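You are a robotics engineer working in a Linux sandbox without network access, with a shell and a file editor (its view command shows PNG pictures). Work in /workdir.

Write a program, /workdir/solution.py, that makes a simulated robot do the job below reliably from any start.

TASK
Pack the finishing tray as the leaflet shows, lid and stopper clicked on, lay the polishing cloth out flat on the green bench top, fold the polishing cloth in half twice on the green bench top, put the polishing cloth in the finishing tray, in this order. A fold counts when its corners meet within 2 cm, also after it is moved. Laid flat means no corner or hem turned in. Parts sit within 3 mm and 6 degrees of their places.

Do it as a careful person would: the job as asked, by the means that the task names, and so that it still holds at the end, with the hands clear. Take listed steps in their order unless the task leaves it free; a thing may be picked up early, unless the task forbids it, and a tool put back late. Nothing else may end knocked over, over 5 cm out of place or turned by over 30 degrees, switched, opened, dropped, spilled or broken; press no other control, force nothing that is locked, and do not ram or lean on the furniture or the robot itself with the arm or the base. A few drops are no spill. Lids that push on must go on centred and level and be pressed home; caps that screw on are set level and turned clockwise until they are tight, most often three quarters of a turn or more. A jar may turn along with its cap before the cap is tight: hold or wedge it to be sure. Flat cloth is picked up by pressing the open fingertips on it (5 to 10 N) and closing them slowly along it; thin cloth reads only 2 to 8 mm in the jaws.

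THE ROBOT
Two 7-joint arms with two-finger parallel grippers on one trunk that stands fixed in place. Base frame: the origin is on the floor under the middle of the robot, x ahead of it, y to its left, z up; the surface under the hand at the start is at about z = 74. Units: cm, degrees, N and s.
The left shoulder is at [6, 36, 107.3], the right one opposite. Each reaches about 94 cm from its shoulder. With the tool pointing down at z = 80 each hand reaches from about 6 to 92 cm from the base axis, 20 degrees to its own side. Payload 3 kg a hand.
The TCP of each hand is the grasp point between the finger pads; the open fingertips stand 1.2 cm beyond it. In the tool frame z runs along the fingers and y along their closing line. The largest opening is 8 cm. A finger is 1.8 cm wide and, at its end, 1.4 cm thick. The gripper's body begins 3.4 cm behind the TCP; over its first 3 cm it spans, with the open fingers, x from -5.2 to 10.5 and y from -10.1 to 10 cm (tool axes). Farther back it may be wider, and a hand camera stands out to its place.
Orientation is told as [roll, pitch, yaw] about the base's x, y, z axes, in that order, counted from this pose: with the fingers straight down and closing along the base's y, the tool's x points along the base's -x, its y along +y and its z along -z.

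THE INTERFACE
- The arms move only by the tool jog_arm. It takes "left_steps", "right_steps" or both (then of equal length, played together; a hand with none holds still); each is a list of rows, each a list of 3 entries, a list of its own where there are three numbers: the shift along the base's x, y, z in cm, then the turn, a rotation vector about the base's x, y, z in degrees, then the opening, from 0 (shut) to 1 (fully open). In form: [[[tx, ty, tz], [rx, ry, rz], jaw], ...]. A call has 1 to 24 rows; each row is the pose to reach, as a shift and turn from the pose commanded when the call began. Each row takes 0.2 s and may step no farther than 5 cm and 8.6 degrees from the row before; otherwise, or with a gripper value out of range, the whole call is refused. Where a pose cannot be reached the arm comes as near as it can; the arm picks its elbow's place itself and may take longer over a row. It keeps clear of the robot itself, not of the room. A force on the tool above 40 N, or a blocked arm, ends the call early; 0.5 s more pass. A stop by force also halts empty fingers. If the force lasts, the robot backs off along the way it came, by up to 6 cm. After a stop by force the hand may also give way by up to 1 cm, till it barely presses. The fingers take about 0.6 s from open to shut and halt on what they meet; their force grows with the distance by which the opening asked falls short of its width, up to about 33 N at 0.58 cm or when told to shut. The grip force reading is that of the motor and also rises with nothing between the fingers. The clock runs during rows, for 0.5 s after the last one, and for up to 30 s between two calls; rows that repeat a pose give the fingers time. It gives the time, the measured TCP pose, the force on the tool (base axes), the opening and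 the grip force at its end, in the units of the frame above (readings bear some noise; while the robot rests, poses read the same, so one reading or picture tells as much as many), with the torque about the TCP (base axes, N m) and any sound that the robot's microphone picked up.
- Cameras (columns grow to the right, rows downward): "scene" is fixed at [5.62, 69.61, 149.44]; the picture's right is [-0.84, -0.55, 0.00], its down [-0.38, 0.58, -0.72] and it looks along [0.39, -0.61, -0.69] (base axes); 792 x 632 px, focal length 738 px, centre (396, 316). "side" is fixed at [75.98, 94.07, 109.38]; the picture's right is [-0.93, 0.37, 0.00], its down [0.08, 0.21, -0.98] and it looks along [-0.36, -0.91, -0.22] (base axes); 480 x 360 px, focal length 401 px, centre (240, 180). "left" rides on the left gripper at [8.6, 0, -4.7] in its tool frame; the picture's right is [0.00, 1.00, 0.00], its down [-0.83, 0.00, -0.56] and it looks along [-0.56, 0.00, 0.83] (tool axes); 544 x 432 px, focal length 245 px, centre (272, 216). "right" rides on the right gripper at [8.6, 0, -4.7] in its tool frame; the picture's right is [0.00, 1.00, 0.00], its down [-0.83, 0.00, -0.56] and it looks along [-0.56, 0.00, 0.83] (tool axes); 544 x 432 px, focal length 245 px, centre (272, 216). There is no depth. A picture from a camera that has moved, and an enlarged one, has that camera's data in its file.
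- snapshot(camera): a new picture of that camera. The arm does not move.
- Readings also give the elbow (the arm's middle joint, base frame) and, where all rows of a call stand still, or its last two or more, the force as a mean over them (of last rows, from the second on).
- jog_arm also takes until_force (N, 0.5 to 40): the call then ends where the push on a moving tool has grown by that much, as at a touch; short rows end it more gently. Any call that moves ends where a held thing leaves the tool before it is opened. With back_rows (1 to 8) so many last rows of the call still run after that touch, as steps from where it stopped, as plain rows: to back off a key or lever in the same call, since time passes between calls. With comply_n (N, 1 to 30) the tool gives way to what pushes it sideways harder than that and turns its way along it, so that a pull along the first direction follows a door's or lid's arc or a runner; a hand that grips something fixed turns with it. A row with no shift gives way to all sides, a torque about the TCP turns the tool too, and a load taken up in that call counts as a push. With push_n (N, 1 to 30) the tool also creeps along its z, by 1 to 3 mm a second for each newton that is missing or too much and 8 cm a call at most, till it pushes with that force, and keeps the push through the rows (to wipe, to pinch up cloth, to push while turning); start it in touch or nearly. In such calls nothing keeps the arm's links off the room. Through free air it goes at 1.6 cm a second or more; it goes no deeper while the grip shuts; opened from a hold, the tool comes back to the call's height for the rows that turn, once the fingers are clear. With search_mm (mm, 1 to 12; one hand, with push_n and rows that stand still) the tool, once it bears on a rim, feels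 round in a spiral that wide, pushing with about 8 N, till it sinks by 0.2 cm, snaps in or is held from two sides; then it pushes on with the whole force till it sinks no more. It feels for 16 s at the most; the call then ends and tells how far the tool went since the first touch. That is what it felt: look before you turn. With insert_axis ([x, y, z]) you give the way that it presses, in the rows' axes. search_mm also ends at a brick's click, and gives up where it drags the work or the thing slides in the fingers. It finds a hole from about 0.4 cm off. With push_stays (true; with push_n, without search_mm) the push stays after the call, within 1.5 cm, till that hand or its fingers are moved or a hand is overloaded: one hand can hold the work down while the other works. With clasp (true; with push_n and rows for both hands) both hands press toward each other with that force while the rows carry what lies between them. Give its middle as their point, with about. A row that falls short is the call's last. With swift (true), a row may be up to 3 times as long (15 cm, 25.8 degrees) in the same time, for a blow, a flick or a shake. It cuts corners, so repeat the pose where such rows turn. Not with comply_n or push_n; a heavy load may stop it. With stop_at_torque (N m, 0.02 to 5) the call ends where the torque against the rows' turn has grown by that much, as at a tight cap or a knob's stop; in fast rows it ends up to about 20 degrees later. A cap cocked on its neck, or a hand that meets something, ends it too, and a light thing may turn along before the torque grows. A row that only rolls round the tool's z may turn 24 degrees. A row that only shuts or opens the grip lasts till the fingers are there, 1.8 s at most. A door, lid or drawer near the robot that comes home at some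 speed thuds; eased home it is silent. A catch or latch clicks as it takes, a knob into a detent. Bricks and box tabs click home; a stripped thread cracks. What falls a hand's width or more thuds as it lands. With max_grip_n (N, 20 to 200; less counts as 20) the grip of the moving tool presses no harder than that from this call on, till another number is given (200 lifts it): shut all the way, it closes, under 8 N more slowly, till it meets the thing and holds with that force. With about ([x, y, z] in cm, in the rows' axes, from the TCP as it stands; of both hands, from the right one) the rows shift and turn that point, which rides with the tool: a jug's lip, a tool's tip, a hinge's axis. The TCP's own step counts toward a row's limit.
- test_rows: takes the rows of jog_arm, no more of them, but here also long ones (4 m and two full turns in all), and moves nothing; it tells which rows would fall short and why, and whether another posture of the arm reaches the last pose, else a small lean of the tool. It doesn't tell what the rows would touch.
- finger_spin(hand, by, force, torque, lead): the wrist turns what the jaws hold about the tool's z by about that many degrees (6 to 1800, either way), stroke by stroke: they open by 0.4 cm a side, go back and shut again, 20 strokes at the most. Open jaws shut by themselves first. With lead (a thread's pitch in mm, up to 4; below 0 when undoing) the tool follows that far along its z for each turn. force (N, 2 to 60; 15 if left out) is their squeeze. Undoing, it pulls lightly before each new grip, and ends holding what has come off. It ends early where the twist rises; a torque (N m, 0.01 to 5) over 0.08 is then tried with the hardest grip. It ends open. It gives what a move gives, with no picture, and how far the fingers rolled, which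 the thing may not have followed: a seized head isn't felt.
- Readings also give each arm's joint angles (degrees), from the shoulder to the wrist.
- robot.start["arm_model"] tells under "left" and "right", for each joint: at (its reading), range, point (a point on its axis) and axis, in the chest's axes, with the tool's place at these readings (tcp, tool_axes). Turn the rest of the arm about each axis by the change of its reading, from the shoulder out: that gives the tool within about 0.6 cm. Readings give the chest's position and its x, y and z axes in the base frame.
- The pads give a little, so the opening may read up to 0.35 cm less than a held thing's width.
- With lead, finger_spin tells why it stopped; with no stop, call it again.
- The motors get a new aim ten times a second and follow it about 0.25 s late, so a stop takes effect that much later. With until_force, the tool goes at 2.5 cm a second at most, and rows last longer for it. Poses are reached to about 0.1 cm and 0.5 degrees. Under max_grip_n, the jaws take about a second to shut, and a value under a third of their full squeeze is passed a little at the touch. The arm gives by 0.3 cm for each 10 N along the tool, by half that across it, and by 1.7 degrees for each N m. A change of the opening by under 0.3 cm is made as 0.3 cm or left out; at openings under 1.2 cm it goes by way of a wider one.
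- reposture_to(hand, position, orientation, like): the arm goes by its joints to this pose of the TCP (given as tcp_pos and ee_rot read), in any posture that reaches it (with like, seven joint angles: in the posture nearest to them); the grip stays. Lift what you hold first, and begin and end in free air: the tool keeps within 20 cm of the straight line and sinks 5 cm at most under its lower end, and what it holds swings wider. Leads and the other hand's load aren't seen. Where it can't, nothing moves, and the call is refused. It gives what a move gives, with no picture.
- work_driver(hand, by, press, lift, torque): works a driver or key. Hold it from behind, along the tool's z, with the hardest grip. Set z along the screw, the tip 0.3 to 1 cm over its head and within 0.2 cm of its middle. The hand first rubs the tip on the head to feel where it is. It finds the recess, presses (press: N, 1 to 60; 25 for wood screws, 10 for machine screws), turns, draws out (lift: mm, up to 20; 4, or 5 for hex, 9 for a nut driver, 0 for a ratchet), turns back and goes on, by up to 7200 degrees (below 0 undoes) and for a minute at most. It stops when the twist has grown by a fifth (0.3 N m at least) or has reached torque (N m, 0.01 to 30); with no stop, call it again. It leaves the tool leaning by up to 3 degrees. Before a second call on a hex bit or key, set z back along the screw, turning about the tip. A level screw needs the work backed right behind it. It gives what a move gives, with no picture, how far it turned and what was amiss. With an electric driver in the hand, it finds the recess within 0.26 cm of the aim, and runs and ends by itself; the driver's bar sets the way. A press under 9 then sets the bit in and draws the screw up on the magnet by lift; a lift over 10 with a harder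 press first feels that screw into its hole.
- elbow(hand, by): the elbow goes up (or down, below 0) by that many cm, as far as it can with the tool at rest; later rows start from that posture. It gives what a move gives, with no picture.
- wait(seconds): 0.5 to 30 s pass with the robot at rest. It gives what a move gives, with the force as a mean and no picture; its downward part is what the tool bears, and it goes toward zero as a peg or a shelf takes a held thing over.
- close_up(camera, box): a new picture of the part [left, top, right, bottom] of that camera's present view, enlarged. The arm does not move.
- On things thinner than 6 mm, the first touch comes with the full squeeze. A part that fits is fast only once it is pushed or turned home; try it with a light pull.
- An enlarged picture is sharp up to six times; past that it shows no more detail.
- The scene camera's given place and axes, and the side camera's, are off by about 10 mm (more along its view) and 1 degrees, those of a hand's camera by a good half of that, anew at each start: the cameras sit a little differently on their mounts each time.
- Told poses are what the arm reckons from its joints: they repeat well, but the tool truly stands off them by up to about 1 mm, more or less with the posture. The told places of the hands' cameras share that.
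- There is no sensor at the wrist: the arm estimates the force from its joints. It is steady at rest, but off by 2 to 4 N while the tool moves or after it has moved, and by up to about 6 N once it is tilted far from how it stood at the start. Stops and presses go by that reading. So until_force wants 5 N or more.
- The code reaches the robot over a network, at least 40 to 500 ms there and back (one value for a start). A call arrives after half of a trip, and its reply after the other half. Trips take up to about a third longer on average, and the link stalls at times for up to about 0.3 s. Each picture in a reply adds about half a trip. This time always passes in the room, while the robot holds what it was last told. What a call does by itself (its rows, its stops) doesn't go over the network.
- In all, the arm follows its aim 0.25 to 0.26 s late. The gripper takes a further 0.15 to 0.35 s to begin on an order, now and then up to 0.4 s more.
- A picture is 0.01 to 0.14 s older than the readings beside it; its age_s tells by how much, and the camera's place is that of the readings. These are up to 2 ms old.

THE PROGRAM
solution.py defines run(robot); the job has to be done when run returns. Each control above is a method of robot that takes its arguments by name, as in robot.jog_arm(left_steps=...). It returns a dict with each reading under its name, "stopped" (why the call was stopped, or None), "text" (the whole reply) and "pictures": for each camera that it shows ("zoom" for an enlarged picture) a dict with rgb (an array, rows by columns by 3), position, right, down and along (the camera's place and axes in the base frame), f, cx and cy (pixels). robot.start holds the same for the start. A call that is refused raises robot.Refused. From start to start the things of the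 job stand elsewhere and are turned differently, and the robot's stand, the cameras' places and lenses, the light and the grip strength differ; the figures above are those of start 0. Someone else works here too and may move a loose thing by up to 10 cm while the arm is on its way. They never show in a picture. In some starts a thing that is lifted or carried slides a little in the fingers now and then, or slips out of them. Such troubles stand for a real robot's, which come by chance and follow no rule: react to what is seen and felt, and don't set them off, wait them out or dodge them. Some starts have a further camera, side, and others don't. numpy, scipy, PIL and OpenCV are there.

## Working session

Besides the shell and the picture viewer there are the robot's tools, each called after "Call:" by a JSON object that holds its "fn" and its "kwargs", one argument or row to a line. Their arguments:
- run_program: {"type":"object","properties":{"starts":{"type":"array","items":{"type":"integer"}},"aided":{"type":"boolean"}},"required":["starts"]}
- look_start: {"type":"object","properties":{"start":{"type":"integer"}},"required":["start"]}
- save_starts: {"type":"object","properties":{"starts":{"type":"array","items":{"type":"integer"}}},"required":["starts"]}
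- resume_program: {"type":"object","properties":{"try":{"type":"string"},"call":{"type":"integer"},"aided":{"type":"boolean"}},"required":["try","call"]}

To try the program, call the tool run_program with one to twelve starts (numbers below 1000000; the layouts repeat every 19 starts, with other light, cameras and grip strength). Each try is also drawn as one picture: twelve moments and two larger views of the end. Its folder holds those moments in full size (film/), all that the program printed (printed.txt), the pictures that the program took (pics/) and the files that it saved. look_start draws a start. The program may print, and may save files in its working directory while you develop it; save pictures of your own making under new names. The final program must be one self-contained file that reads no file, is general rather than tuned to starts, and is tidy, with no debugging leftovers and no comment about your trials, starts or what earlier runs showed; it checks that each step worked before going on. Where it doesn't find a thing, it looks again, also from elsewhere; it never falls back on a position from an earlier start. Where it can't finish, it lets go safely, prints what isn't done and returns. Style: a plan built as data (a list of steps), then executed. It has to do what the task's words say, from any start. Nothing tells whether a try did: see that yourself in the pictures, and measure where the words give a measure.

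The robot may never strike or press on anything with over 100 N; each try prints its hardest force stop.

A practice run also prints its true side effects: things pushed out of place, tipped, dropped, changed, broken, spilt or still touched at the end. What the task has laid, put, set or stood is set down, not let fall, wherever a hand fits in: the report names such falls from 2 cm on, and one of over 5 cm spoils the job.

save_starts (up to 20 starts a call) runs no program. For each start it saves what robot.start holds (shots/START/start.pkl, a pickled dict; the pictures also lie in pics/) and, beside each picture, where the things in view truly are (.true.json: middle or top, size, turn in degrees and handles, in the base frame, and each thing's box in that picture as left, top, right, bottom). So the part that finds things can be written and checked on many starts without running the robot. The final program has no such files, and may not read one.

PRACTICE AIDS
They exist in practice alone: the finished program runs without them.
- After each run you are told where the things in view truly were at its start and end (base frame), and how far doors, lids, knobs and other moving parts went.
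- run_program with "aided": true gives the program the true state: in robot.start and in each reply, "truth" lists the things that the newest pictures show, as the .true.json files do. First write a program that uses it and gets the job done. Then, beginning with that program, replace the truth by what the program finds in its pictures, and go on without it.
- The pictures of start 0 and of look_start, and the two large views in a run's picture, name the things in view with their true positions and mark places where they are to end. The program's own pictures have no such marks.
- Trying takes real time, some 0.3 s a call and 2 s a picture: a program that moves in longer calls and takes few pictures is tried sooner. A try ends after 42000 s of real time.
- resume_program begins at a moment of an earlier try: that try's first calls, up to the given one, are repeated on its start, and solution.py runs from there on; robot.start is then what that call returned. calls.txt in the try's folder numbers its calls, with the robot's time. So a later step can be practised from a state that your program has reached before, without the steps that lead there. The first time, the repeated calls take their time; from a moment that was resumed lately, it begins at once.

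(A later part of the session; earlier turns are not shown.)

```bash
cd /workdir && cat > variants.txt <<'E'
[(f,dict(profs=[("now",.8,1.6)],**k)) for k in (dict(bare=dict(order="arc"),insets={"left":1.1,"right":0.7}),dict(bare=dict(order="arc"),insets={"left":1.1,"right":0.2}),dict(bare=dict(order="arc",f=11.0)),dict(bare=dict(order="arc"),opening=6.2)) for f in ("134_start3","134_start7")]
E
echo 0 > variant.txt; ./build.sh exp/e9.py; cat build.sh; cat brief.sh; cat sheet.py; ls runs | tail -15
```

```text
2465 solution.py
#!/bin/bash
# usage: build.sh [experiment file]   (no argument: the final program)
cd /workdir
if [ -n "$1" ]; then cat src/[a-y]_*.py exp/common.py "$1" > solution.py
else cat src/[a-y]_*.py | grep -vE '^ *(log|note|mark|rel|keep|in_hand|tag)\(' > solution.py; fi
python3 -m py_compile solution.py && wc -l solution.py
#!/bin/bash
# usage: brief.sh N -> short story of the newest N runs
cd /workdir; for r in $(ls runs | tail -$1); do echo "== $r"; python3 - runs/$r/log.txt <<'PY'
import sys,re
out=[]
for l in open(sys.argv[1]):
    l=l.strip()
    m=re.match(r'CLOTH #(\d+) look(\d+) (.*?) ?A([\d.]+) slack ([\d.]+)',l)
    if m:
        t=m.group(3); x=re.search(r'\| (pairs \S+ \S+|spread \S+)',l)
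        out.append('%s%s %s%s'%(m.group(2)+':',re.sub(r' -?\d\d$','',t),m.group(4)[1:] if m.group(4)<'1' else m.group(4),' '+x.group(1) if x and 'fold' in t else '')); n=m.group(1)
    elif l.startswith('CLOTH') and 'tray' in l: x=re.search(r'\| (pairs \S+ \S+|spread \S+)',l); out.append('tray '+(x.group(1) if x else ''))
    elif l.startswith('size'): out.append(l[l.index('excess'):])
    elif l.startswith(('TROUBLE','FAILED','PACKED')): out.append('\n  '+l[:110]+'\n  ')
    elif l.startswith('DONE') and 'cloth' in l: out.append('<%s #%s>'%(l.split()[1].upper(),n))
    elif 'passed its limit' in l: out.append('!!%s %sN'%(l.split()[0],re.search(r'limit at (\d*)',l).group(1)))
print(' | '.join(out))
PY
done
import cv2,glob,sys,numpy as np,os
cols,w=int(sys.argv[1]),int(sys.argv[2]); ims=[]
for r in sys.argv[3:]:
    fs=sorted(glob.glob('/workdir/runs/%s/shot_*.png'%r))[int(os.environ.get('SKIP',0)):]
    ims+=[cv2.resize(cv2.imread(f),(w,w),interpolation=cv2.INTER_AREA) for f in fs]
    if os.environ.get('ROWS'): ims+=[np.zeros((w,w,3),np.uint8)]*(-len(ims)%cols)
ims+=[np.zeros((w,w,3),np.uint8)]*(-len(ims)%cols)
cv2.imwrite('/workdir/v/a.png',np.vstack([np.hstack(ims[i:i+cols]) for i in range(0,len(ims),cols)]))
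140_start7
141_start3
142_start6
143_start1
144_start6
145_start1
146_start6
147_start3
148_start7
149_start3
150_start7
151_start3
152_start7
153_start3
154_start7
```

```bash
cd /workdir && cat dev.py && cat src/b_rig.py src/a_head.py src/j_plan.py
```

```text
import glob, pickle, json, sys, os
_src = "".join(open(f).read() for f in sorted(glob.glob('/workdir/src/[a-y]_*.py')))
open('/tmp/lib.py','w').write(_src); sys.path.insert(0,'/tmp'); from lib import *
np.set_printoptions(precision=2, suppress=True, linewidth=160)
def save(name, im): cv2.imwrite('/workdir/v/%s.png' % name, im[:, :, ::-1] if im.ndim == 3 else im)
def tile(ims, n, size=None):
    ims = [np.dstack([i]*3) if i.ndim == 2 else i for i in ims]
    if size: ims = [cv2.resize(i, size, interpolation=cv2.INTER_AREA) for i in ims]
    H = max(i.shape[0] for i in ims); W = max(i.shape[1] for i in ims)
    ims = [np.pad(i, ((0, H - i.shape[0]), (0, W - i.shape[1]), (0, 0))) for i in ims]
    while len(ims) % n: ims.append(ims[0] * 0)
    return np.vstack([np.hstack(ims[k:k + n]) for k in range(0, len(ims), n)])
def loadpic(path):
    p = json.load(open(path.replace('.png', '.json'))); p['rgb'] = cv2.imread(path)[:, :, ::-1].copy(); return p


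# ---------------------------------------------------------------- cameras

class View:
    """A picture together with the place and axes of the camera that took it."""

    def __init__(self, picture, correction=None, gain=None):
        self.rgb = np.clip(picture["rgb"] * (1.0 if gain is None else gain), 0, 255).astype(np.uint8)
        self.f = float(picture["f"])
        self.centre = np.array([picture["cx"], picture["cy"]], float) - 0.5
        self.told_pos = np.array(picture["position"], float)
        told = np.column_stack([picture["right"], picture["down"], picture["along"]])
        self.told_axes = Rotation.from_matrix(told).as_matrix()
        self.correct(np.zeros(6) if correction is None else correction)

    def correct(self, correction):
        self.pos = self.told_pos + self.told_axes @ correction[:3]
        self.axes = self.told_axes @ Rotation.from_rotvec(np.radians(correction[3:6])).as_matrix()

    def project(self, points):
        local = (np.asarray(points, float) - self.pos) @ self.axes
        return self.centre + self.f * local[..., :2] / np.maximum(local[..., 2:], 1e-3)

    def rays(self, pixels):
        flat = (np.asarray(pixels, float) - self.centre) / self.f
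        return np.concatenate([flat, np.ones(flat.shape[:-1] + (1,))], -1) @ self.axes.T

    def on_plane(self, pixels, z):
        rays = self.rays(pixels)
        return self.pos + rays * ((z - self.pos[2]) / np.minimum(rays[..., 2:], -1e-3))

    def sample(self, image, points, border=0):
        px = np.clip(self.project(points), -1e4, 1e4).astype(np.float32)
        flat = px.reshape(-1, px.shape[-2], 2)
        out = cv2.remap(image, flat[..., 0], flat[..., 1], cv2.INTER_LINEAR,
                        borderMode=cv2.BORDER_CONSTANT, borderValue=border)
        return out.reshape(px.shape[:-1] + image.shape[2:])


class Grid:
    """A level raster over the bench: rows run along the base's x, columns along its y."""

    def __init__(self, low, high, cell):
        self.low, self.cell = np.array(low, float), cell
        self.shape = tuple(np.ceil((np.array(high) - self.low) / cell).astype(int) + 1)

    def points(self, z):
        return self.world(np.moveaxis(np.indices(self.shape), 0, -1), z)

    def world(self, cells, z=None):
        xy = self.low + self.cell * np.asarray(cells, float)
        return xy if z is None else np.concatenate([xy, np.full(xy.shape[:-1] + (1,), z)], -1)

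    def cells(self, xy):
        return (np.asarray(xy, float)[..., :2] - self.low) / self.cell


# ---------------------------------------------------------------- arms

NEAREST, FARTHEST = 22.3, 69.0
LONGEST_ROW = 4.9


def stretch(hand, position, axes):
    """How far the wrist would stand from the shoulder."""
    arm = position - 20.7 * axes[:, 2] - SHOULDER[hand]
    along = arm @ axes[:, 2]
    return np.hypot(np.linalg.norm(arm - along * axes[:, 2]) - 8.8, along)


def yaw_of(hand, axes):
    """The tool's yaw, counted the way round that this hand's last joint can take."""
    return wrap(bearing(axes[:, 1]) - 90 + 50 * SIDE[hand]) - 50 * SIDE[hand]


def twist(hand, position, axes):
    """The last joint's turn from the arm's plane; positive toward its nearer stop."""
    return SIDE[hand] * (yaw_of(hand, axes) - bearing(position - SHOULDER[hand]))


def between(hand, first, last, share):
    """Tool axes on the way from first to last, turning the way round that the last joint can take."""
    yaws = yaw_of(hand, first), yaw_of(hand, last)
    leans = turn(UP, -yaws[0]) @ first, turn(UP, -yaws[1]) @ last
    change = Rotation.from_matrix(leans[1] @ leans[0].T).as_rotvec()
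    return turn(UP, yaws[0] + share * (yaws[1] - yaws[0])) @ Rotation.from_rotvec(share * change).as_matrix() @ leans[0]


def reachable(hand, position, axes):
    """Whether the hand can take this pose and rise straight up from it."""
    nearest = min(stretch(hand, position + UP * rise, axes) for rise in (0, 6, 12, 18))
    return (nearest > NEAREST + 0.5 and stretch(hand, position, axes) < FARTHEST
            and -185 < twist(hand, position, axes) < 108)


def keep_off(hand, position, axes):
    """The position, moved away from the shoulder if the elbow could not fold that far."""
    while stretch(hand, position, axes) < NEAREST:
        position = position + 0.2 * unit(at(position - 20.7 * axes[:, 2] - SHOULDER[hand], 0))
    return position


class Rig:
    """The two arms and their cameras, driven by poses in the base frame."""

    def __init__(self, robot):
        self.robot = robot
        self.state = dict(robot.start)
        self.jaw = {h: min(1.0, self.width(h) / FULL_OPEN) for h in HANDS}
        pictures = robot.start["pictures"] or {h: robot.snapshot(camera=h)["pictures"][h] for h in HANDS}
        self.lens = {h: (pictures[h]["f"], np.array([pictures[h]["cx"], pictures[h]["cy"]])) for h in HANDS}
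        self.correction = {}
        self.gain = {}
        self.heard = ""

    def call(self, name, **arguments):
        reply = getattr(self.robot, name)(**arguments)
        if "left_tcp_pos" in reply:
            self.state = reply
        self.heard += str(reply.get("heard") or "")
        return reply

    def pos(self, hand):
        return np.array(self.state[hand + "_tcp_pos"], float)

    def axes(self, hand):
        roll, pitch, yaw = self.state[hand + "_ee_rot"]
        return tool(yaw, pitch, roll)

    def width(self, hand):
        return self.state[hand + "_grip_width"]

    def force(self, hand):
        return np.array(self.state[hand + "_wrist_force"], float)

    def rows(self, paths, step, swing):
        """Rows for {hand: [(position, axes, opening), ...]}; None keeps a part of the pose."""
        now = {h: (self.pos(h), self.axes(h), self.jaw[h]) for h in paths}
        origin = dict(now)
        rows = {h: [] for h in paths}
        for leg in zip(*paths.values()):
            goal = {h: tuple(old if new is None else new for old, new in zip(now[h], pose))
                    for h, pose in zip(paths, leg)}
            spin = {h: Rotation.from_matrix(goal[h][1] @ now[h][1].T).as_rotvec() for h in paths}
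            count = max(max(np.linalg.norm(goal[h][0] - now[h][0]) / step,
                            np.degrees(np.linalg.norm(spin[h])) / swing) for h in paths)
            count = max(1, int(np.ceil(count - 1e-6)))
            for h in paths:
                for share in np.arange(1, count + 1) / count:
                    axes = Rotation.from_rotvec(share * spin[h]).as_matrix() @ now[h][1]
                    before = (rows[h] or [origin[h]])[-1][0]
                    shift = keep_off(h, now[h][0] + share * (goal[h][0] - now[h][0]), axes) - before
                    rows[h].append((before + unit(shift) * min(np.linalg.norm(shift), LONGEST_ROW), axes,
                                    now[h][2] + share * (goal[h][2] - now[h][2])))
            now = goal
        return origin, rows

    def follow(self, paths, step=4.0, swing=8.0, **options):
        """Move the hands together through their waypoints; ends early where a call is stopped."""
        origin, rows = self.rows(paths, step, swing)
        total = len(next(iter(rows.values())))
        size = int(np.ceil(total / np.ceil(total / 24)))
        for first in range(0, total, size):
            steps = {}
            for h in paths:
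                chunk = rows[h][first:first + size]
                steps[h + "_steps"] = [
                    [(p - origin[h][0]).tolist(),
                     Rotation.from_matrix(axes @ origin[h][1].T).as_rotvec(degrees=True).tolist(),
                     float(np.clip(jaw, 0, 1))] for p, axes, jaw in chunk]
                origin[h] = chunk[-1]
                self.jaw[h] = chunk[-1][2]
            reply = self.call("jog_arm", **steps, **options)
            if reply["stopped"]:
                break
        return reply

    def move(self, hand, position=None, axes=None, jaw=None, **options):
        return self.follow({hand: [(position, axes, jaw)]}, **options)

    def raise_elbows(self):
        """Bring back an elbow that has swung in toward the other arm."""
        for h in HANDS:
            wrist = self.pos(h) - 20.7 * self.axes(h)[:, 2] - SHOULDER[h]
            if SIDE[h] * (self.state[h + "_elbow"] - SHOULDER[h])[:2] @ across(unit(wrist[:2])) < -6:
                self.call("elbow", hand=h, by=20)

    def look(self, camera):
        picture = self.call("snapshot", camera=camera)["pictures"][camera]
        return View(picture, self.correction.get(camera), self.gain.get(camera))

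    def close_look(self, hand, point, radius):
        """An enlarged picture, from the hand's camera, of what lies round this point."""
        local = ((point - self.pos(hand)) @ self.axes(hand) - CAMERA_IN_TOOL) @ CAMERA_AXES
        focal, centre = self.lens[hand]
        half = min(focal * radius / local[2] / centre[1], 1.0) * centre
        middle = np.clip(centre + focal * local[:2] / local[2], half, 2 * centre - half)
        box = [int(round(edge)) for edge in (*(middle - half), *(middle + half))]
        picture = self.call("close_up", camera=hand, box=box)["pictures"]["zoom"]
        return View(picture, self.correction.get(hand), self.gain.get(hand))
"""Pack the finishing tray, then spread, fold and stow the polishing cloth.

Everything is found in the pictures of the two hand cameras. Lengths are in cm and angles in degrees, in the base frame.
"""

from dataclasses import dataclass
from functools import partial
from itertools import combinations, product
from typing import Callable

import numpy as np
import cv2
from scipy import ndimage, optimize
from scipy.spatial.transform import Rotation

HANDS = ("left", "right")
SIDE = {"left": 1.0, "right": -1.0}
OTHER = {"left": "right", "right": "left"}
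SHOULDER = {"left": np.array([6.0, 36.0, 107.3]), "right": np.array([6.0, -36.0, 107.3])}
BENCH_Z = 74.0
BENCH_TINT = np.array([0.82, 1.0, 0.87])
TIP = 1.2
FULL_OPEN = 8.0
TOOL_DOWN = np.diag([-1.0, 1.0, -1.0])
CAMERA_IN_TOOL = np.array([8.6, 0.0, -4.7])
CAMERA_AXES = np.array([[0.0, -0.827, -0.562], [1.0, 0.0, 0.0], [0.0, -0.562, 0.827]])
AHEAD, LEFTWARD, UP = np.eye(3)


class Trouble(Exception):
    """A step could not be carried out."""


def unit(v):
    v = np.asarray(v, float)
    return v / max(np.linalg.norm(v), 1e-9)


def at(xy, z):
    return np.array([xy[0], xy[1], z], float)


def heading(deg):
    return np.array([np.cos(np.radians(deg)), np.sin(np.radians(deg))])


def bearing(v):
    return np.degrees(np.arctan2(v[1], v[0]))


def across(v):
    """The level vector turned a quarter turn to the left."""
    return np.stack([-v[..., 1], v[..., 0]], -1)


def wrap(deg, period=360.0):
    return (deg + period / 2) % period - period / 2


def turn(axis, deg):
    return Rotation.from_rotvec(unit(axis) * np.radians(deg)).as_matrix()


def angle_between(first, second):
    return np.degrees(Rotation.from_matrix(second @ first.T).magnitude())


def tool(yaw=0.0, pitch=0.0, roll=0.0):
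    """Tool axes; a positive pitch swings the fingers toward the camera's side."""
    return Rotation.from_euler("xyz", [roll, pitch, yaw], degrees=True).as_matrix() @ TOOL_DOWN


def tip_height(axes):
    """How far the TCP stands above the fingers' lowest edge."""
    return TIP * abs(axes[2, 2]) + 0.9 * abs(axes[2, 0])


# ---------------------------------------------------------------- the plan

@dataclass
class Step:
    """An action that checks its own result, how to let go after it fails, and how many steps back the plan then resumes."""
    goal: str
    action: Callable
    let_go: Callable
    tries: int
    back: int = 0


def make_plan(site):
    packer, folder = Packer(site), Folder(site)
    return [
        Step("find the things on the bench", site.survey, site.lift_hands, 3),
        *[Step(f"pack the {part.name}", partial(packer.pack, part), packer.put_aside, 10) for part in PARTS],
        Step("lay the cloth out flat", folder.lay_flat, folder.let_go, 4),
        Step("fold the cloth in half", partial(folder.fold, FIRST_FOLD), folder.let_go, 6, back=1),
        Step("fold the cloth in half again", partial(folder.fold, SECOND_FOLD), folder.let_go, 6, back=2),
        Step("put the cloth in the tray", folder.stow, folder.let_go, 4, back=3),
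    ]


def attempt(robot, goal, action):
    """Carry the action out; whether it worked."""
    try:
        action()
    except (Trouble, robot.Refused) as trouble:
        print(f"Could not {goal}: {trouble}")
        log("TROUBLE", goal, trouble)
        return False
    log("DONE", goal)
    return True


def execute(robot, plan):
    """Work through the plan; the steps that remain undone."""
    index = 0
    while index < len(plan):
        step = plan[index]
        if attempt(robot, step.goal, step.action):
            index += 1
            continue
        attempt(robot, "let go", step.let_go)
        step.tries -= 1
        if not step.tries:
            break
        index -= step.back
    return plan[index:]


def run(robot):
    site = Workplace(Rig(robot))
    undone = execute(robot, make_plan(site))
    attempt(robot, "take the hands clear", site.lift_hands)
    print("Not done: " + ", ".join(step.goal for step in undone) if undone else "The job is done.")
```

Call:
{"fn": "resume_program", "kwargs": {
  "try": "153_start3",
  "call": 446,
  "aided": true
}}

```text
start 3: the program ran to its end; ended at 1145 s after 44 calls; force stops 0; side effects: none; picture: runs/155_start3/film.png
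truly, at the start (base frame, cm): wax tin middle [41.2, 6.1, 76.0], turned 160.0 degrees; teak oil bottle middle [45.6, 40.6, 78.1], turned 82.0 degrees; cork rubbing block middle [51.9, 17.8, 75.8], turned -124.0 degrees; wax tin lid middle [42.4, 29.3, 74.6], turned 56.0 degrees; bottle stopper middle [53.4, 28.2, 75.2], turned 14.0 degrees; polishing cloth middle [76.8, 24.9, 76.0], its own corners [[70.1, 29.3, 74.1], [67.7, 19.9, 74.3], [84.4, 24.3, 74.2], [84.1, 32.9, 74.7]], 23% lying open; green bench top top [63.5, -5.0, 74.0], turned -90.0 degrees; finishing tray top [48.5, -38.0, 74.6], turned -90.0 degrees; leaflet middle [79.2, -12.7, 87.3], turned -92.0 degrees; finishing tray middle [52.0, -38.0, 75.4], turned -90.0 degrees
truly, at the end (base frame, cm): wax tin middle [63.2, -30.4, 77.2], turned 131.0 degrees; teak oil bottle middle [63.2, -38.4, 79.3], turned 28.0 degrees; cork rubbing block middle [63.2, -45.8, 77.0], turned -90.0 degrees; wax tin lid middle [63.2, -30.4, 79.0], turned -55.0 degrees; bottle stopper middle [63.2, -38.4, 83.4], turned -16.0 degrees; polishing cloth middle [51.7, -2.0, 74.9], its own corners [[40.5, 3.6, 74.2], [40.5, -0.3, 74.1], [47.7, 3.4, 74.0], [48.2, 6.5, 74.1]], 30% lying open; green bench top top [63.5, -5.0, 74.0], turned -90.0 degrees; finishing tray top [48.5, -38.0, 74.6], turned -90.0 degrees; finishing tray middle [52.0, -38.0, 75.4], turned -90.0 degrees
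```

Call:
{"fn": "resume_program", "kwargs": {
  "try": "154_start7",
  "call": 330,
  "aided": true
}}

```text
start 7: the program ran to its end; ended at 779 s after 40 calls; force stops 0; side effects: none; picture: runs/156_start7/film.png
truly, at the start (base frame, cm): wax tin middle [29.3, -3.5, 76.0], turned -31.0 degrees; teak oil bottle middle [46.2, 30.6, 78.1], turned -26.0 degrees; cork rubbing block middle [35.7, 16.3, 75.8], turned -70.0 degrees; wax tin lid middle [26.8, 17.4, 74.6], turned 5.0 degrees; bottle stopper middle [38.8, -3.5, 75.2], turned 30.0 degrees; polishing cloth middle [60.0, 20.0, 75.9], its own corners [[54.3, 25.5, 74.1], [48.6, 17.0, 74.4], [67.7, 13.7, 74.1], [64.4, 28.4, 74.1]], 25% lying open; green bench top top [48.5, -10.0, 74.0], turned -90.0 degrees; finishing tray top [33.5, -43.0, 74.6], turned -90.0 degrees; leaflet middle [66.1, -18.1, 87.3], turned -93.0 degrees; finishing tray middle [37.0, -43.0, 75.4], turned -90.0 degrees
truly, at the end (base frame, cm): wax tin middle [48.0, -36.0, 77.2], turned -39.0 degrees; teak oil bottle middle [47.8, -43.9, 79.3], turned -72.0 degrees; cork rubbing block middle [47.7, -51.1, 77.0], turned -92.0 degrees; wax tin lid middle [48.0, -36.0, 79.0], turned 8.0 degrees; bottle stopper middle [47.8, -43.9, 83.4], turned -6.0 degrees; polishing cloth middle [34.3, 5.8, 74.5], its own corners [[24.3, 12.4, 74.9], [32.6, 17.5, 74.1], [30.8, 14.2, 74.1], [24.2, 10.6, 74.2]], 30% lying open; green bench top top [48.5, -10.0, 74.0], turned -90.0 degrees; finishing tray top [33.2, -43.2, 74.6], turned -91.0 degrees
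```

Call:
{"fn": "resume_program", "kwargs": {
  "try": "153_start3",
  "call": 446,
  "aided": true
}}

```text
start 3: the program crashed; ended at 1080 s after 11 calls; force stops 0; side effects: none; picture: runs/157_start3/film.png
truly, at the start (base frame, cm): wax tin middle [41.2, 6.1, 76.0], turned 160.0 degrees; teak oil bottle middle [45.6, 40.6, 78.1], turned 82.0 degrees; cork rubbing block middle [51.9, 17.8, 75.8], turned -124.0 degrees; wax tin lid middle [42.4, 29.3, 74.6], turned 56.0 degrees; bottle stopper middle [53.4, 28.2, 75.2], turned 14.0 degrees; polishing cloth middle [76.8, 24.9, 76.0], its own corners [[70.1, 29.3, 74.1], [67.7, 19.9, 74.3], [84.4, 24.3, 74.2], [84.1, 32.9, 74.7]], 23% lying open; green bench top top [63.5, -5.0, 74.0], turned -90.0 degrees; finishing tray top [48.5, -38.0, 74.6], turned -90.0 degrees; leaflet middle [79.2, -12.7, 87.3], turned -92.0 degrees; finishing tray middle [52.0, -38.0, 75.4], turned -90.0 degrees
truly, at the end (base frame, cm): wax tin middle [63.2, -30.4, 77.2], turned 131.0 degrees; teak oil bottle middle [63.2, -38.4, 79.3], turned 28.0 degrees; cork rubbing block middle [63.2, -45.8, 77.0], turned -90.0 degrees; wax tin lid middle [63.2, -30.4, 79.0], turned -55.0 degrees; bottle stopper middle [63.2, -38.4, 83.4], turned -16.0 degrees; polishing cloth middle [49.7, -4.5, 74.2], its own corners [[41.5, 12.5, 74.2], [42.1, -20.4, 75.2], [41.7, -21.3, 74.1], [42.1, 12.5, 74.1]], 52% lying open; green bench top top [63.5, -5.0, 74.0], turned -90.0 degrees; finishing tray top [48.5, -38.0, 74.6], turned -90.0 degrees; leaflet middle [79.2, -12.7, 87.3], turned -92.0 degrees; finishing tray middle [52.0, -38.0, 75.4], turned -90.0 degrees
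Traceback (most recent call last):
  File "solution.py", line 2464, in run
    try: fold2(ch, **v)
         ~~~~~^^^^^^^^^
  File "solution.py", line 2420, in fold2
    bared(self, pinches, fold.force, **bare) if bare else self.pinch_doubled(pinches, fold.force); stage(rig, "tent #%d" % rig.n, True)
    ~~~~~^^^^^^^^^^^^^^^^^^^^^^^^^^^^^^^^^^^
  File "solution.py", line 2391, in bared
    self.press({"right": [(0.0, right.opening)]}, force, push_stays=True)
    ~~~~~~~~~~^^^^^^^^^^^^^^^^^^^^^^^^^^^^^^^^^^^^^^^^^^^^^^^^^^^^^^^^^^^
  File "solution.py", line 1757, in press
    rig, tare = self.rig, max(self.tare[h] for h in strokes)
                          ~~~^^^^^^^^^^^^^^^^^^^^^^^^^^^^^^^
  File "solution.py", line 1757, in <genexpr>
    rig, tare = self.rig, max(self.tare[h] for h in strokes)
                              ~~~~~~~~~^^^
KeyError: 'right'
```

Call:
{"fn": "resume_program", "kwargs": {
  "try": "154_start7",
  "call": 330,
  "aided": true
}}

```text
start 7: the program ran to its end; ended at 780 s after 40 calls; force stops 0; side effects: none; picture: runs/158_start7/film.png
truly, at the start (base frame, cm): wax tin middle [29.3, -3.5, 76.0], turned -31.0 degrees; teak oil bottle middle [46.2, 30.6, 78.1], turned -26.0 degrees; cork rubbing block middle [35.7, 16.3, 75.8], turned -70.0 degrees; wax tin lid middle [26.8, 17.4, 74.6], turned 5.0 degrees; bottle stopper middle [38.8, -3.5, 75.2], turned 30.0 degrees; polishing cloth middle [60.0, 20.0, 75.9], its own corners [[54.3, 25.5, 74.1], [48.6, 17.0, 74.4], [67.7, 13.7, 74.1], [64.4, 28.4, 74.1]], 25% lying open; green bench top top [48.5, -10.0, 74.0], turned -90.0 degrees; finishing tray top [33.5, -43.0, 74.6], turned -90.0 degrees; leaflet middle [66.1, -18.1, 87.3], turned -93.0 degrees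; finishing tray middle [37.0, -43.0, 75.4], turned -90.0 degrees
truly, at the end (base frame, cm): wax tin middle [48.0, -36.0, 77.2], turned -39.0 degrees; teak oil bottle middle [47.8, -43.9, 79.3], turned -72.0 degrees; cork rubbing block middle [47.7, -51.1, 77.0], turned -92.0 degrees; wax tin lid middle [48.0, -36.0, 79.0], turned 8.0 degrees; bottle stopper middle [47.8, -43.9, 83.4], turned -6.0 degrees; polishing cloth middle [35.8, 6.1, 74.7], its own corners [[25.6, 12.7, 74.9], [35.4, 18.9, 74.1], [36.9, 9.6, 74.1], [24.3, 9.9, 75.1]], 32% lying open; green bench top top [48.5, -10.0, 74.0], turned -90.0 degrees; finishing tray top [33.2, -43.2, 74.6], turned -91.0 degrees
```

Call:
{"fn": "resume_program", "kwargs": {
  "try": "153_start3",
  "call": 446,
  "aided": true
}}

```text
start 3: the program ran to its end; ended at 1138 s after 45 calls; force stops 0; side effects: none; picture: runs/159_start3/film.png
truly, at the start (base frame, cm): wax tin middle [41.2, 6.1, 76.0], turned 160.0 degrees; teak oil bottle middle [45.6, 40.6, 78.1], turned 82.0 degrees; cork rubbing block middle [51.9, 17.8, 75.8], turned -124.0 degrees; wax tin lid middle [42.4, 29.3, 74.6], turned 56.0 degrees; bottle stopper middle [53.4, 28.2, 75.2], turned 14.0 degrees; polishing cloth middle [76.8, 24.9, 76.0], its own corners [[70.1, 29.3, 74.1], [67.7, 19.9, 74.3], [84.4, 24.3, 74.2], [84.1, 32.9, 74.7]], 23% lying open; green bench top top [63.5, -5.0, 74.0], turned -90.0 degrees; finishing tray top [48.5, -38.0, 74.6], turned -90.0 degrees; leaflet middle [79.2, -12.7, 87.3], turned -92.0 degrees; finishing tray middle [52.0, -38.0, 75.4], turned -90.0 degrees
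truly, at the end (base frame, cm): wax tin middle [63.2, -30.4, 77.2], turned 131.0 degrees; teak oil bottle middle [63.2, -38.4, 79.3], turned 28.0 degrees; cork rubbing block middle [63.2, -45.8, 77.0], turned -90.0 degrees; wax tin lid middle [63.2, -30.4, 79.0], turned -55.0 degrees; bottle stopper middle [63.2, -38.4, 83.4], turned -16.0 degrees; polishing cloth middle [43.2, 2.1, 75.2], its own corners [[31.9, 0.0, 74.0], [40.0, 4.1, 76.8], [34.2, -7.8, 74.1], [39.5, 16.6, 74.1]], 31% lying open; green bench top top [63.5, -5.0, 74.0], turned -90.0 degrees; finishing tray top [48.5, -38.0, 74.6], turned -90.0 degrees; finishing tray middle [52.0, -38.0, 75.4], turned -90.0 degrees
```

Call:
{"fn": "resume_program", "kwargs": {
  "try": "154_start7",
  "call": 330,
  "aided": true
}}

```text
start 7: the program ran to its end; ended at 782 s after 40 calls; force stops 0; side effects: none; picture: runs/160_start7/film.png
truly, at the start (base frame, cm): wax tin middle [29.3, -3.5, 76.0], turned -31.0 degrees; teak oil bottle middle [46.2, 30.6, 78.1], turned -26.0 degrees; cork rubbing block middle [35.7, 16.3, 75.8], turned -70.0 degrees; wax tin lid middle [26.8, 17.4, 74.6], turned 5.0 degrees; bottle stopper middle [38.8, -3.5, 75.2], turned 30.0 degrees; polishing cloth middle [60.0, 20.0, 75.9], its own corners [[54.3, 25.5, 74.1], [48.6, 17.0, 74.4], [67.7, 13.7, 74.1], [64.4, 28.4, 74.1]], 25% lying open; green bench top top [48.5, -10.0, 74.0], turned -90.0 degrees; finishing tray top [33.5, -43.0, 74.6], turned -90.0 degrees; leaflet middle [66.1, -18.1, 87.3], turned -93.0 degrees; finishing tray middle [37.0, -43.0, 75.4], turned -90.0 degrees
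truly, at the end (base frame, cm): wax tin middle [48.0, -36.0, 77.2], turned -39.0 degrees; teak oil bottle middle [47.8, -43.9, 79.3], turned -72.0 degrees; cork rubbing block middle [47.7, -51.1, 77.0], turned -92.0 degrees; wax tin lid middle [48.0, -36.0, 79.0], turned 8.0 degrees; bottle stopper middle [47.8, -43.9, 83.4], turned -6.0 degrees; polishing cloth middle [32.3, 5.1, 74.4], its own corners [[24.1, 13.1, 75.0], [24.4, 13.6, 74.5], [25.0, 13.7, 74.1], [23.9, 10.8, 74.3]], 27% lying open; green bench top top [48.5, -10.0, 74.0], turned -90.0 degrees; finishing tray top [33.2, -43.2, 74.6], turned -91.0 degrees
```

Call:
{"fn": "resume_program", "kwargs": {
  "try": "153_start3",
  "call": 446,
  "aided": true
}}

```text
start 3: the program ran to its end; ended at 1145 s after 43 calls; force stops 0; side effects: none; picture: runs/161_start3/film.png
truly, at the start (base frame, cm): wax tin middle [41.2, 6.1, 76.0], turned 160.0 degrees; teak oil bottle middle [45.6, 40.6, 78.1], turned 82.0 degrees; cork rubbing block middle [51.9, 17.8, 75.8], turned -124.0 degrees; wax tin lid middle [42.4, 29.3, 74.6], turned 56.0 degrees; bottle stopper middle [53.4, 28.2, 75.2], turned 14.0 degrees; polishing cloth middle [76.8, 24.9, 76.0], its own corners [[70.1, 29.3, 74.1], [67.7, 19.9, 74.3], [84.4, 24.3, 74.2], [84.1, 32.9, 74.7]], 23% lying open; green bench top top [63.5, -5.0, 74.0], turned -90.0 degrees; finishing tray top [48.5, -38.0, 74.6], turned -90.0 degrees; leaflet middle [79.2, -12.7, 87.3], turned -92.0 degrees; finishing tray middle [52.0, -38.0, 75.4], turned -90.0 degrees
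truly, at the end (base frame, cm): wax tin middle [63.2, -30.4, 77.2], turned 131.0 degrees; teak oil bottle middle [63.2, -38.4, 79.3], turned 28.0 degrees; cork rubbing block middle [63.2, -45.8, 77.0], turned -90.0 degrees; wax tin lid middle [63.2, -30.4, 79.0], turned -55.0 degrees; bottle stopper middle [63.2, -38.4, 83.4], turned -16.0 degrees; polishing cloth middle [46.9, -4.2, 74.3], its own corners [[39.9, 4.9, 74.4], [38.4, 1.9, 74.1], [39.7, 4.5, 74.1], [40.3, 5.0, 74.2]], 26% lying open; green bench top top [63.5, -5.0, 74.0], turned -90.0 degrees; finishing tray top [48.5, -38.0, 74.6], turned -90.0 degrees; finishing tray middle [52.0, -38.0, 75.4], turned -90.0 degrees
```

Call:
{"fn": "resume_program", "kwargs": {
  "try": "154_start7",
  "call": 330,
  "aided": true
}}

```text
start 7: the program ran to its end; ended at 788 s after 43 calls; force stops 0; side effects: none; picture: runs/162_start7/film.png
truly, at the start (base frame, cm): wax tin middle [29.3, -3.5, 76.0], turned -31.0 degrees; teak oil bottle middle [46.2, 30.6, 78.1], turned -26.0 degrees; cork rubbing block middle [35.7, 16.3, 75.8], turned -70.0 degrees; wax tin lid middle [26.8, 17.4, 74.6], turned 5.0 degrees; bottle stopper middle [38.8, -3.5, 75.2], turned 30.0 degrees; polishing cloth middle [60.0, 20.0, 75.9], its own corners [[54.3, 25.5, 74.1], [48.6, 17.0, 74.4], [67.7, 13.7, 74.1], [64.4, 28.4, 74.1]], 25% lying open; green bench top top [48.5, -10.0, 74.0], turned -90.0 degrees; finishing tray top [33.5, -43.0, 74.6], turned -90.0 degrees; leaflet middle [66.1, -18.1, 87.3], turned -93.0 degrees; finishing tray middle [37.0, -43.0, 75.4], turned -90.0 degrees
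truly, at the end (base frame, cm): wax tin middle [48.0, -36.0, 77.2], turned -39.0 degrees; teak oil bottle middle [47.8, -43.9, 79.3], turned -72.0 degrees; cork rubbing block middle [47.7, -51.1, 77.0], turned -92.0 degrees; wax tin lid middle [48.0, -36.0, 79.0], turned 8.0 degrees; bottle stopper middle [47.8, -43.9, 83.4], turned -6.0 degrees; polishing cloth middle [31.5, 4.6, 74.4], its own corners [[23.3, 12.6, 74.8], [24.0, 13.3, 74.4], [23.5, 12.7, 74.1], [22.4, 8.8, 74.4]], 27% lying open; green bench top top [48.5, -10.0, 74.0], turned -90.0 degrees; finishing tray top [33.2, -43.2, 74.6], turned -91.0 degrees
```

```bash
cd /workdir; for r in $(ls runs | tail -8); do echo == $r; grep -E "pinched|STAGE END|TROUBLE|touch" runs/$r/log.txt; done
```

```text
== 155_start3
touch True
pinched 0.28 0.18
STAGE END #42    dy [ 0.3 -3.6  0.1  3.2] dx [-3.7 -3.7  3.5  4. ] z [0.2 0.1 0.  0.1] spread 10.3
== 156_start7
touch True
pinched 0.38 0.21
STAGE END #38    dy [-1.3  3.8  0.5 -3.1] dx [-3.7  4.6  2.8 -3.8] z [0.9 0.1 0.1 0.2] spread 10.9
== 157_start3
touch False
== 158_start7
touch True
pinched 0.36 0.19
STAGE END #38    dy [-0.1  6.1 -3.2 -2.9] dx [-4.9  4.8  6.3 -6.2] z [0.9 0.1 0.1 1.1] spread 14.3
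== 159_start3
touch True
pinched 0.0 0.19
STAGE END #43    dy [ -3.2   0.9 -11.   13.4] dx [-4.5  3.6 -2.2  3.1] z [0.  2.8 0.1 0.1] spread 25.0
== 160_start7
touch True
pinched 0.38 0.23
STAGE END #38    dy [ 0.3  0.8  0.9 -2. ] dx [-0.2  0.   0.6 -0.5] z [1.  0.5 0.1 0.3] spread 3.1
== 161_start3
touch True
pinched 0.19 0.39
STAGE END #41    dy [ 0.8 -2.2  0.4  0.9] dx [ 0.3 -1.2  0.1  0.7] z [0.4 0.1 0.1 0.2] spread 3.6
== 162_start7
touch True
pinched 0.36 0.32
STAGE END #41    dy [ 0.8  1.5  0.9 -3. ] dx [ 0.   0.7  0.2 -0.9] z [0.8 0.4 0.1 0.4] spread 4.8
```

```bash
cd /workdir && for r in 160_start7 161_start3 162_start7; do echo == $r; grep -E "pinched|STAGE|TROUBLE|touch" runs/$r/log.txt; done; ROWS=1 python3 sheet.py 5 390 156_start7 158_start7 160_start7 161_start3 162_start7
```

```text
== 160_start7
touch True
STAGE got        dy [ 14.4  14.4 -15.  -13.9] dx [ 0.1 -0.  -0.  -0. ] z [0.9 0.1 0.1 0.2] spread 29.4
pinched 0.38 0.23
STAGE tent #20   dy [ 11.1  11.2 -11.8 -10.6] dx [ 0.1  0.  -0.1 -0.1] z [1.  0.1 0.1 0.2] spread 23.0
STAGE hang       dy [ 3.   1.1 -1.6 -2.7] dx [-0.2  0.4  0.1 -0.5] z [3.2 1.3 0.9 3.9] spread 5.8
STAGE  now       dy [ 0.1  0.9  1.1 -1.9] dx [-0.5  0.1  0.7 -0.5] z [1.  0.5 0.1 0.2] spread 3.2
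STAGE END #38    dy [ 0.3  0.8  0.9 -2. ] dx [-0.2  0.   0.6 -0.5] z [1.  0.5 0.1 0.3] spread 3.1
== 161_start3
touch True
STAGE got        dy [ 13.6 -12.9 -14.8  14. ] dx [-0.3  0.  -0.1  0.3] z [0.3 1.1 0.1 0.1] spread 28.8
pinched 0.19 0.39
STAGE tent #22   dy [ 10.7  -9.9 -11.9  11. ] dx [-0.3  0.1 -0.   0.3] z [0.3 1.1 0.1 0.1] spread 22.9
STAGE hang       dy [ 1.1 -1.1 -0.7  0.6] dx [ 0.4 -0.6 -0.1  0.3] z [1.6 3.8 1.1 1. ] spread 3.4
STAGE  now       dy [ 1.  -2.4  0.4  1.2] dx [ 0.2 -0.8  0.1  0.6] z [0.4 0.1 0.1 0.2] spread 3.9
STAGE END #41    dy [ 0.8 -2.2  0.4  0.9] dx [ 0.3 -1.2  0.1  0.7] z [0.4 0.1 0.1 0.2] spread 3.6
== 162_start7
touch True
STAGE got        dy [ 14.   14.2 -14.8 -13.6] dx [-0.   0.1  0.1 -0. ] z [0.7 0.1 0.1 0.2] spread 29.0
pinched 0.36 0.32
STAGE tent #22   dy [ 10.8  11.1 -11.8 -10.1] dx [-0.2  0.   0.2 -0.1] z [0.8 0.1 0.1 0.1] spread 22.9
STAGE hang       dy [ 3.4  0.9 -2.6 -1.8] dx [-0.2  0.5  0.1 -0.5] z [3.  1.4 1.2 5.2] spread 6.3
STAGE  now       dy [ 0.7  1.5  0.9 -2.9] dx [-0.1  0.6  0.2 -0.9] z [0.8 0.3 0.1 0.3] spread 4.6
STAGE END #41    dy [ 0.8  1.5  0.9 -3. ] dx [ 0.   0.7  0.2 -0.9] z [0.8 0.4 0.1 0.4] spread 4.8
```

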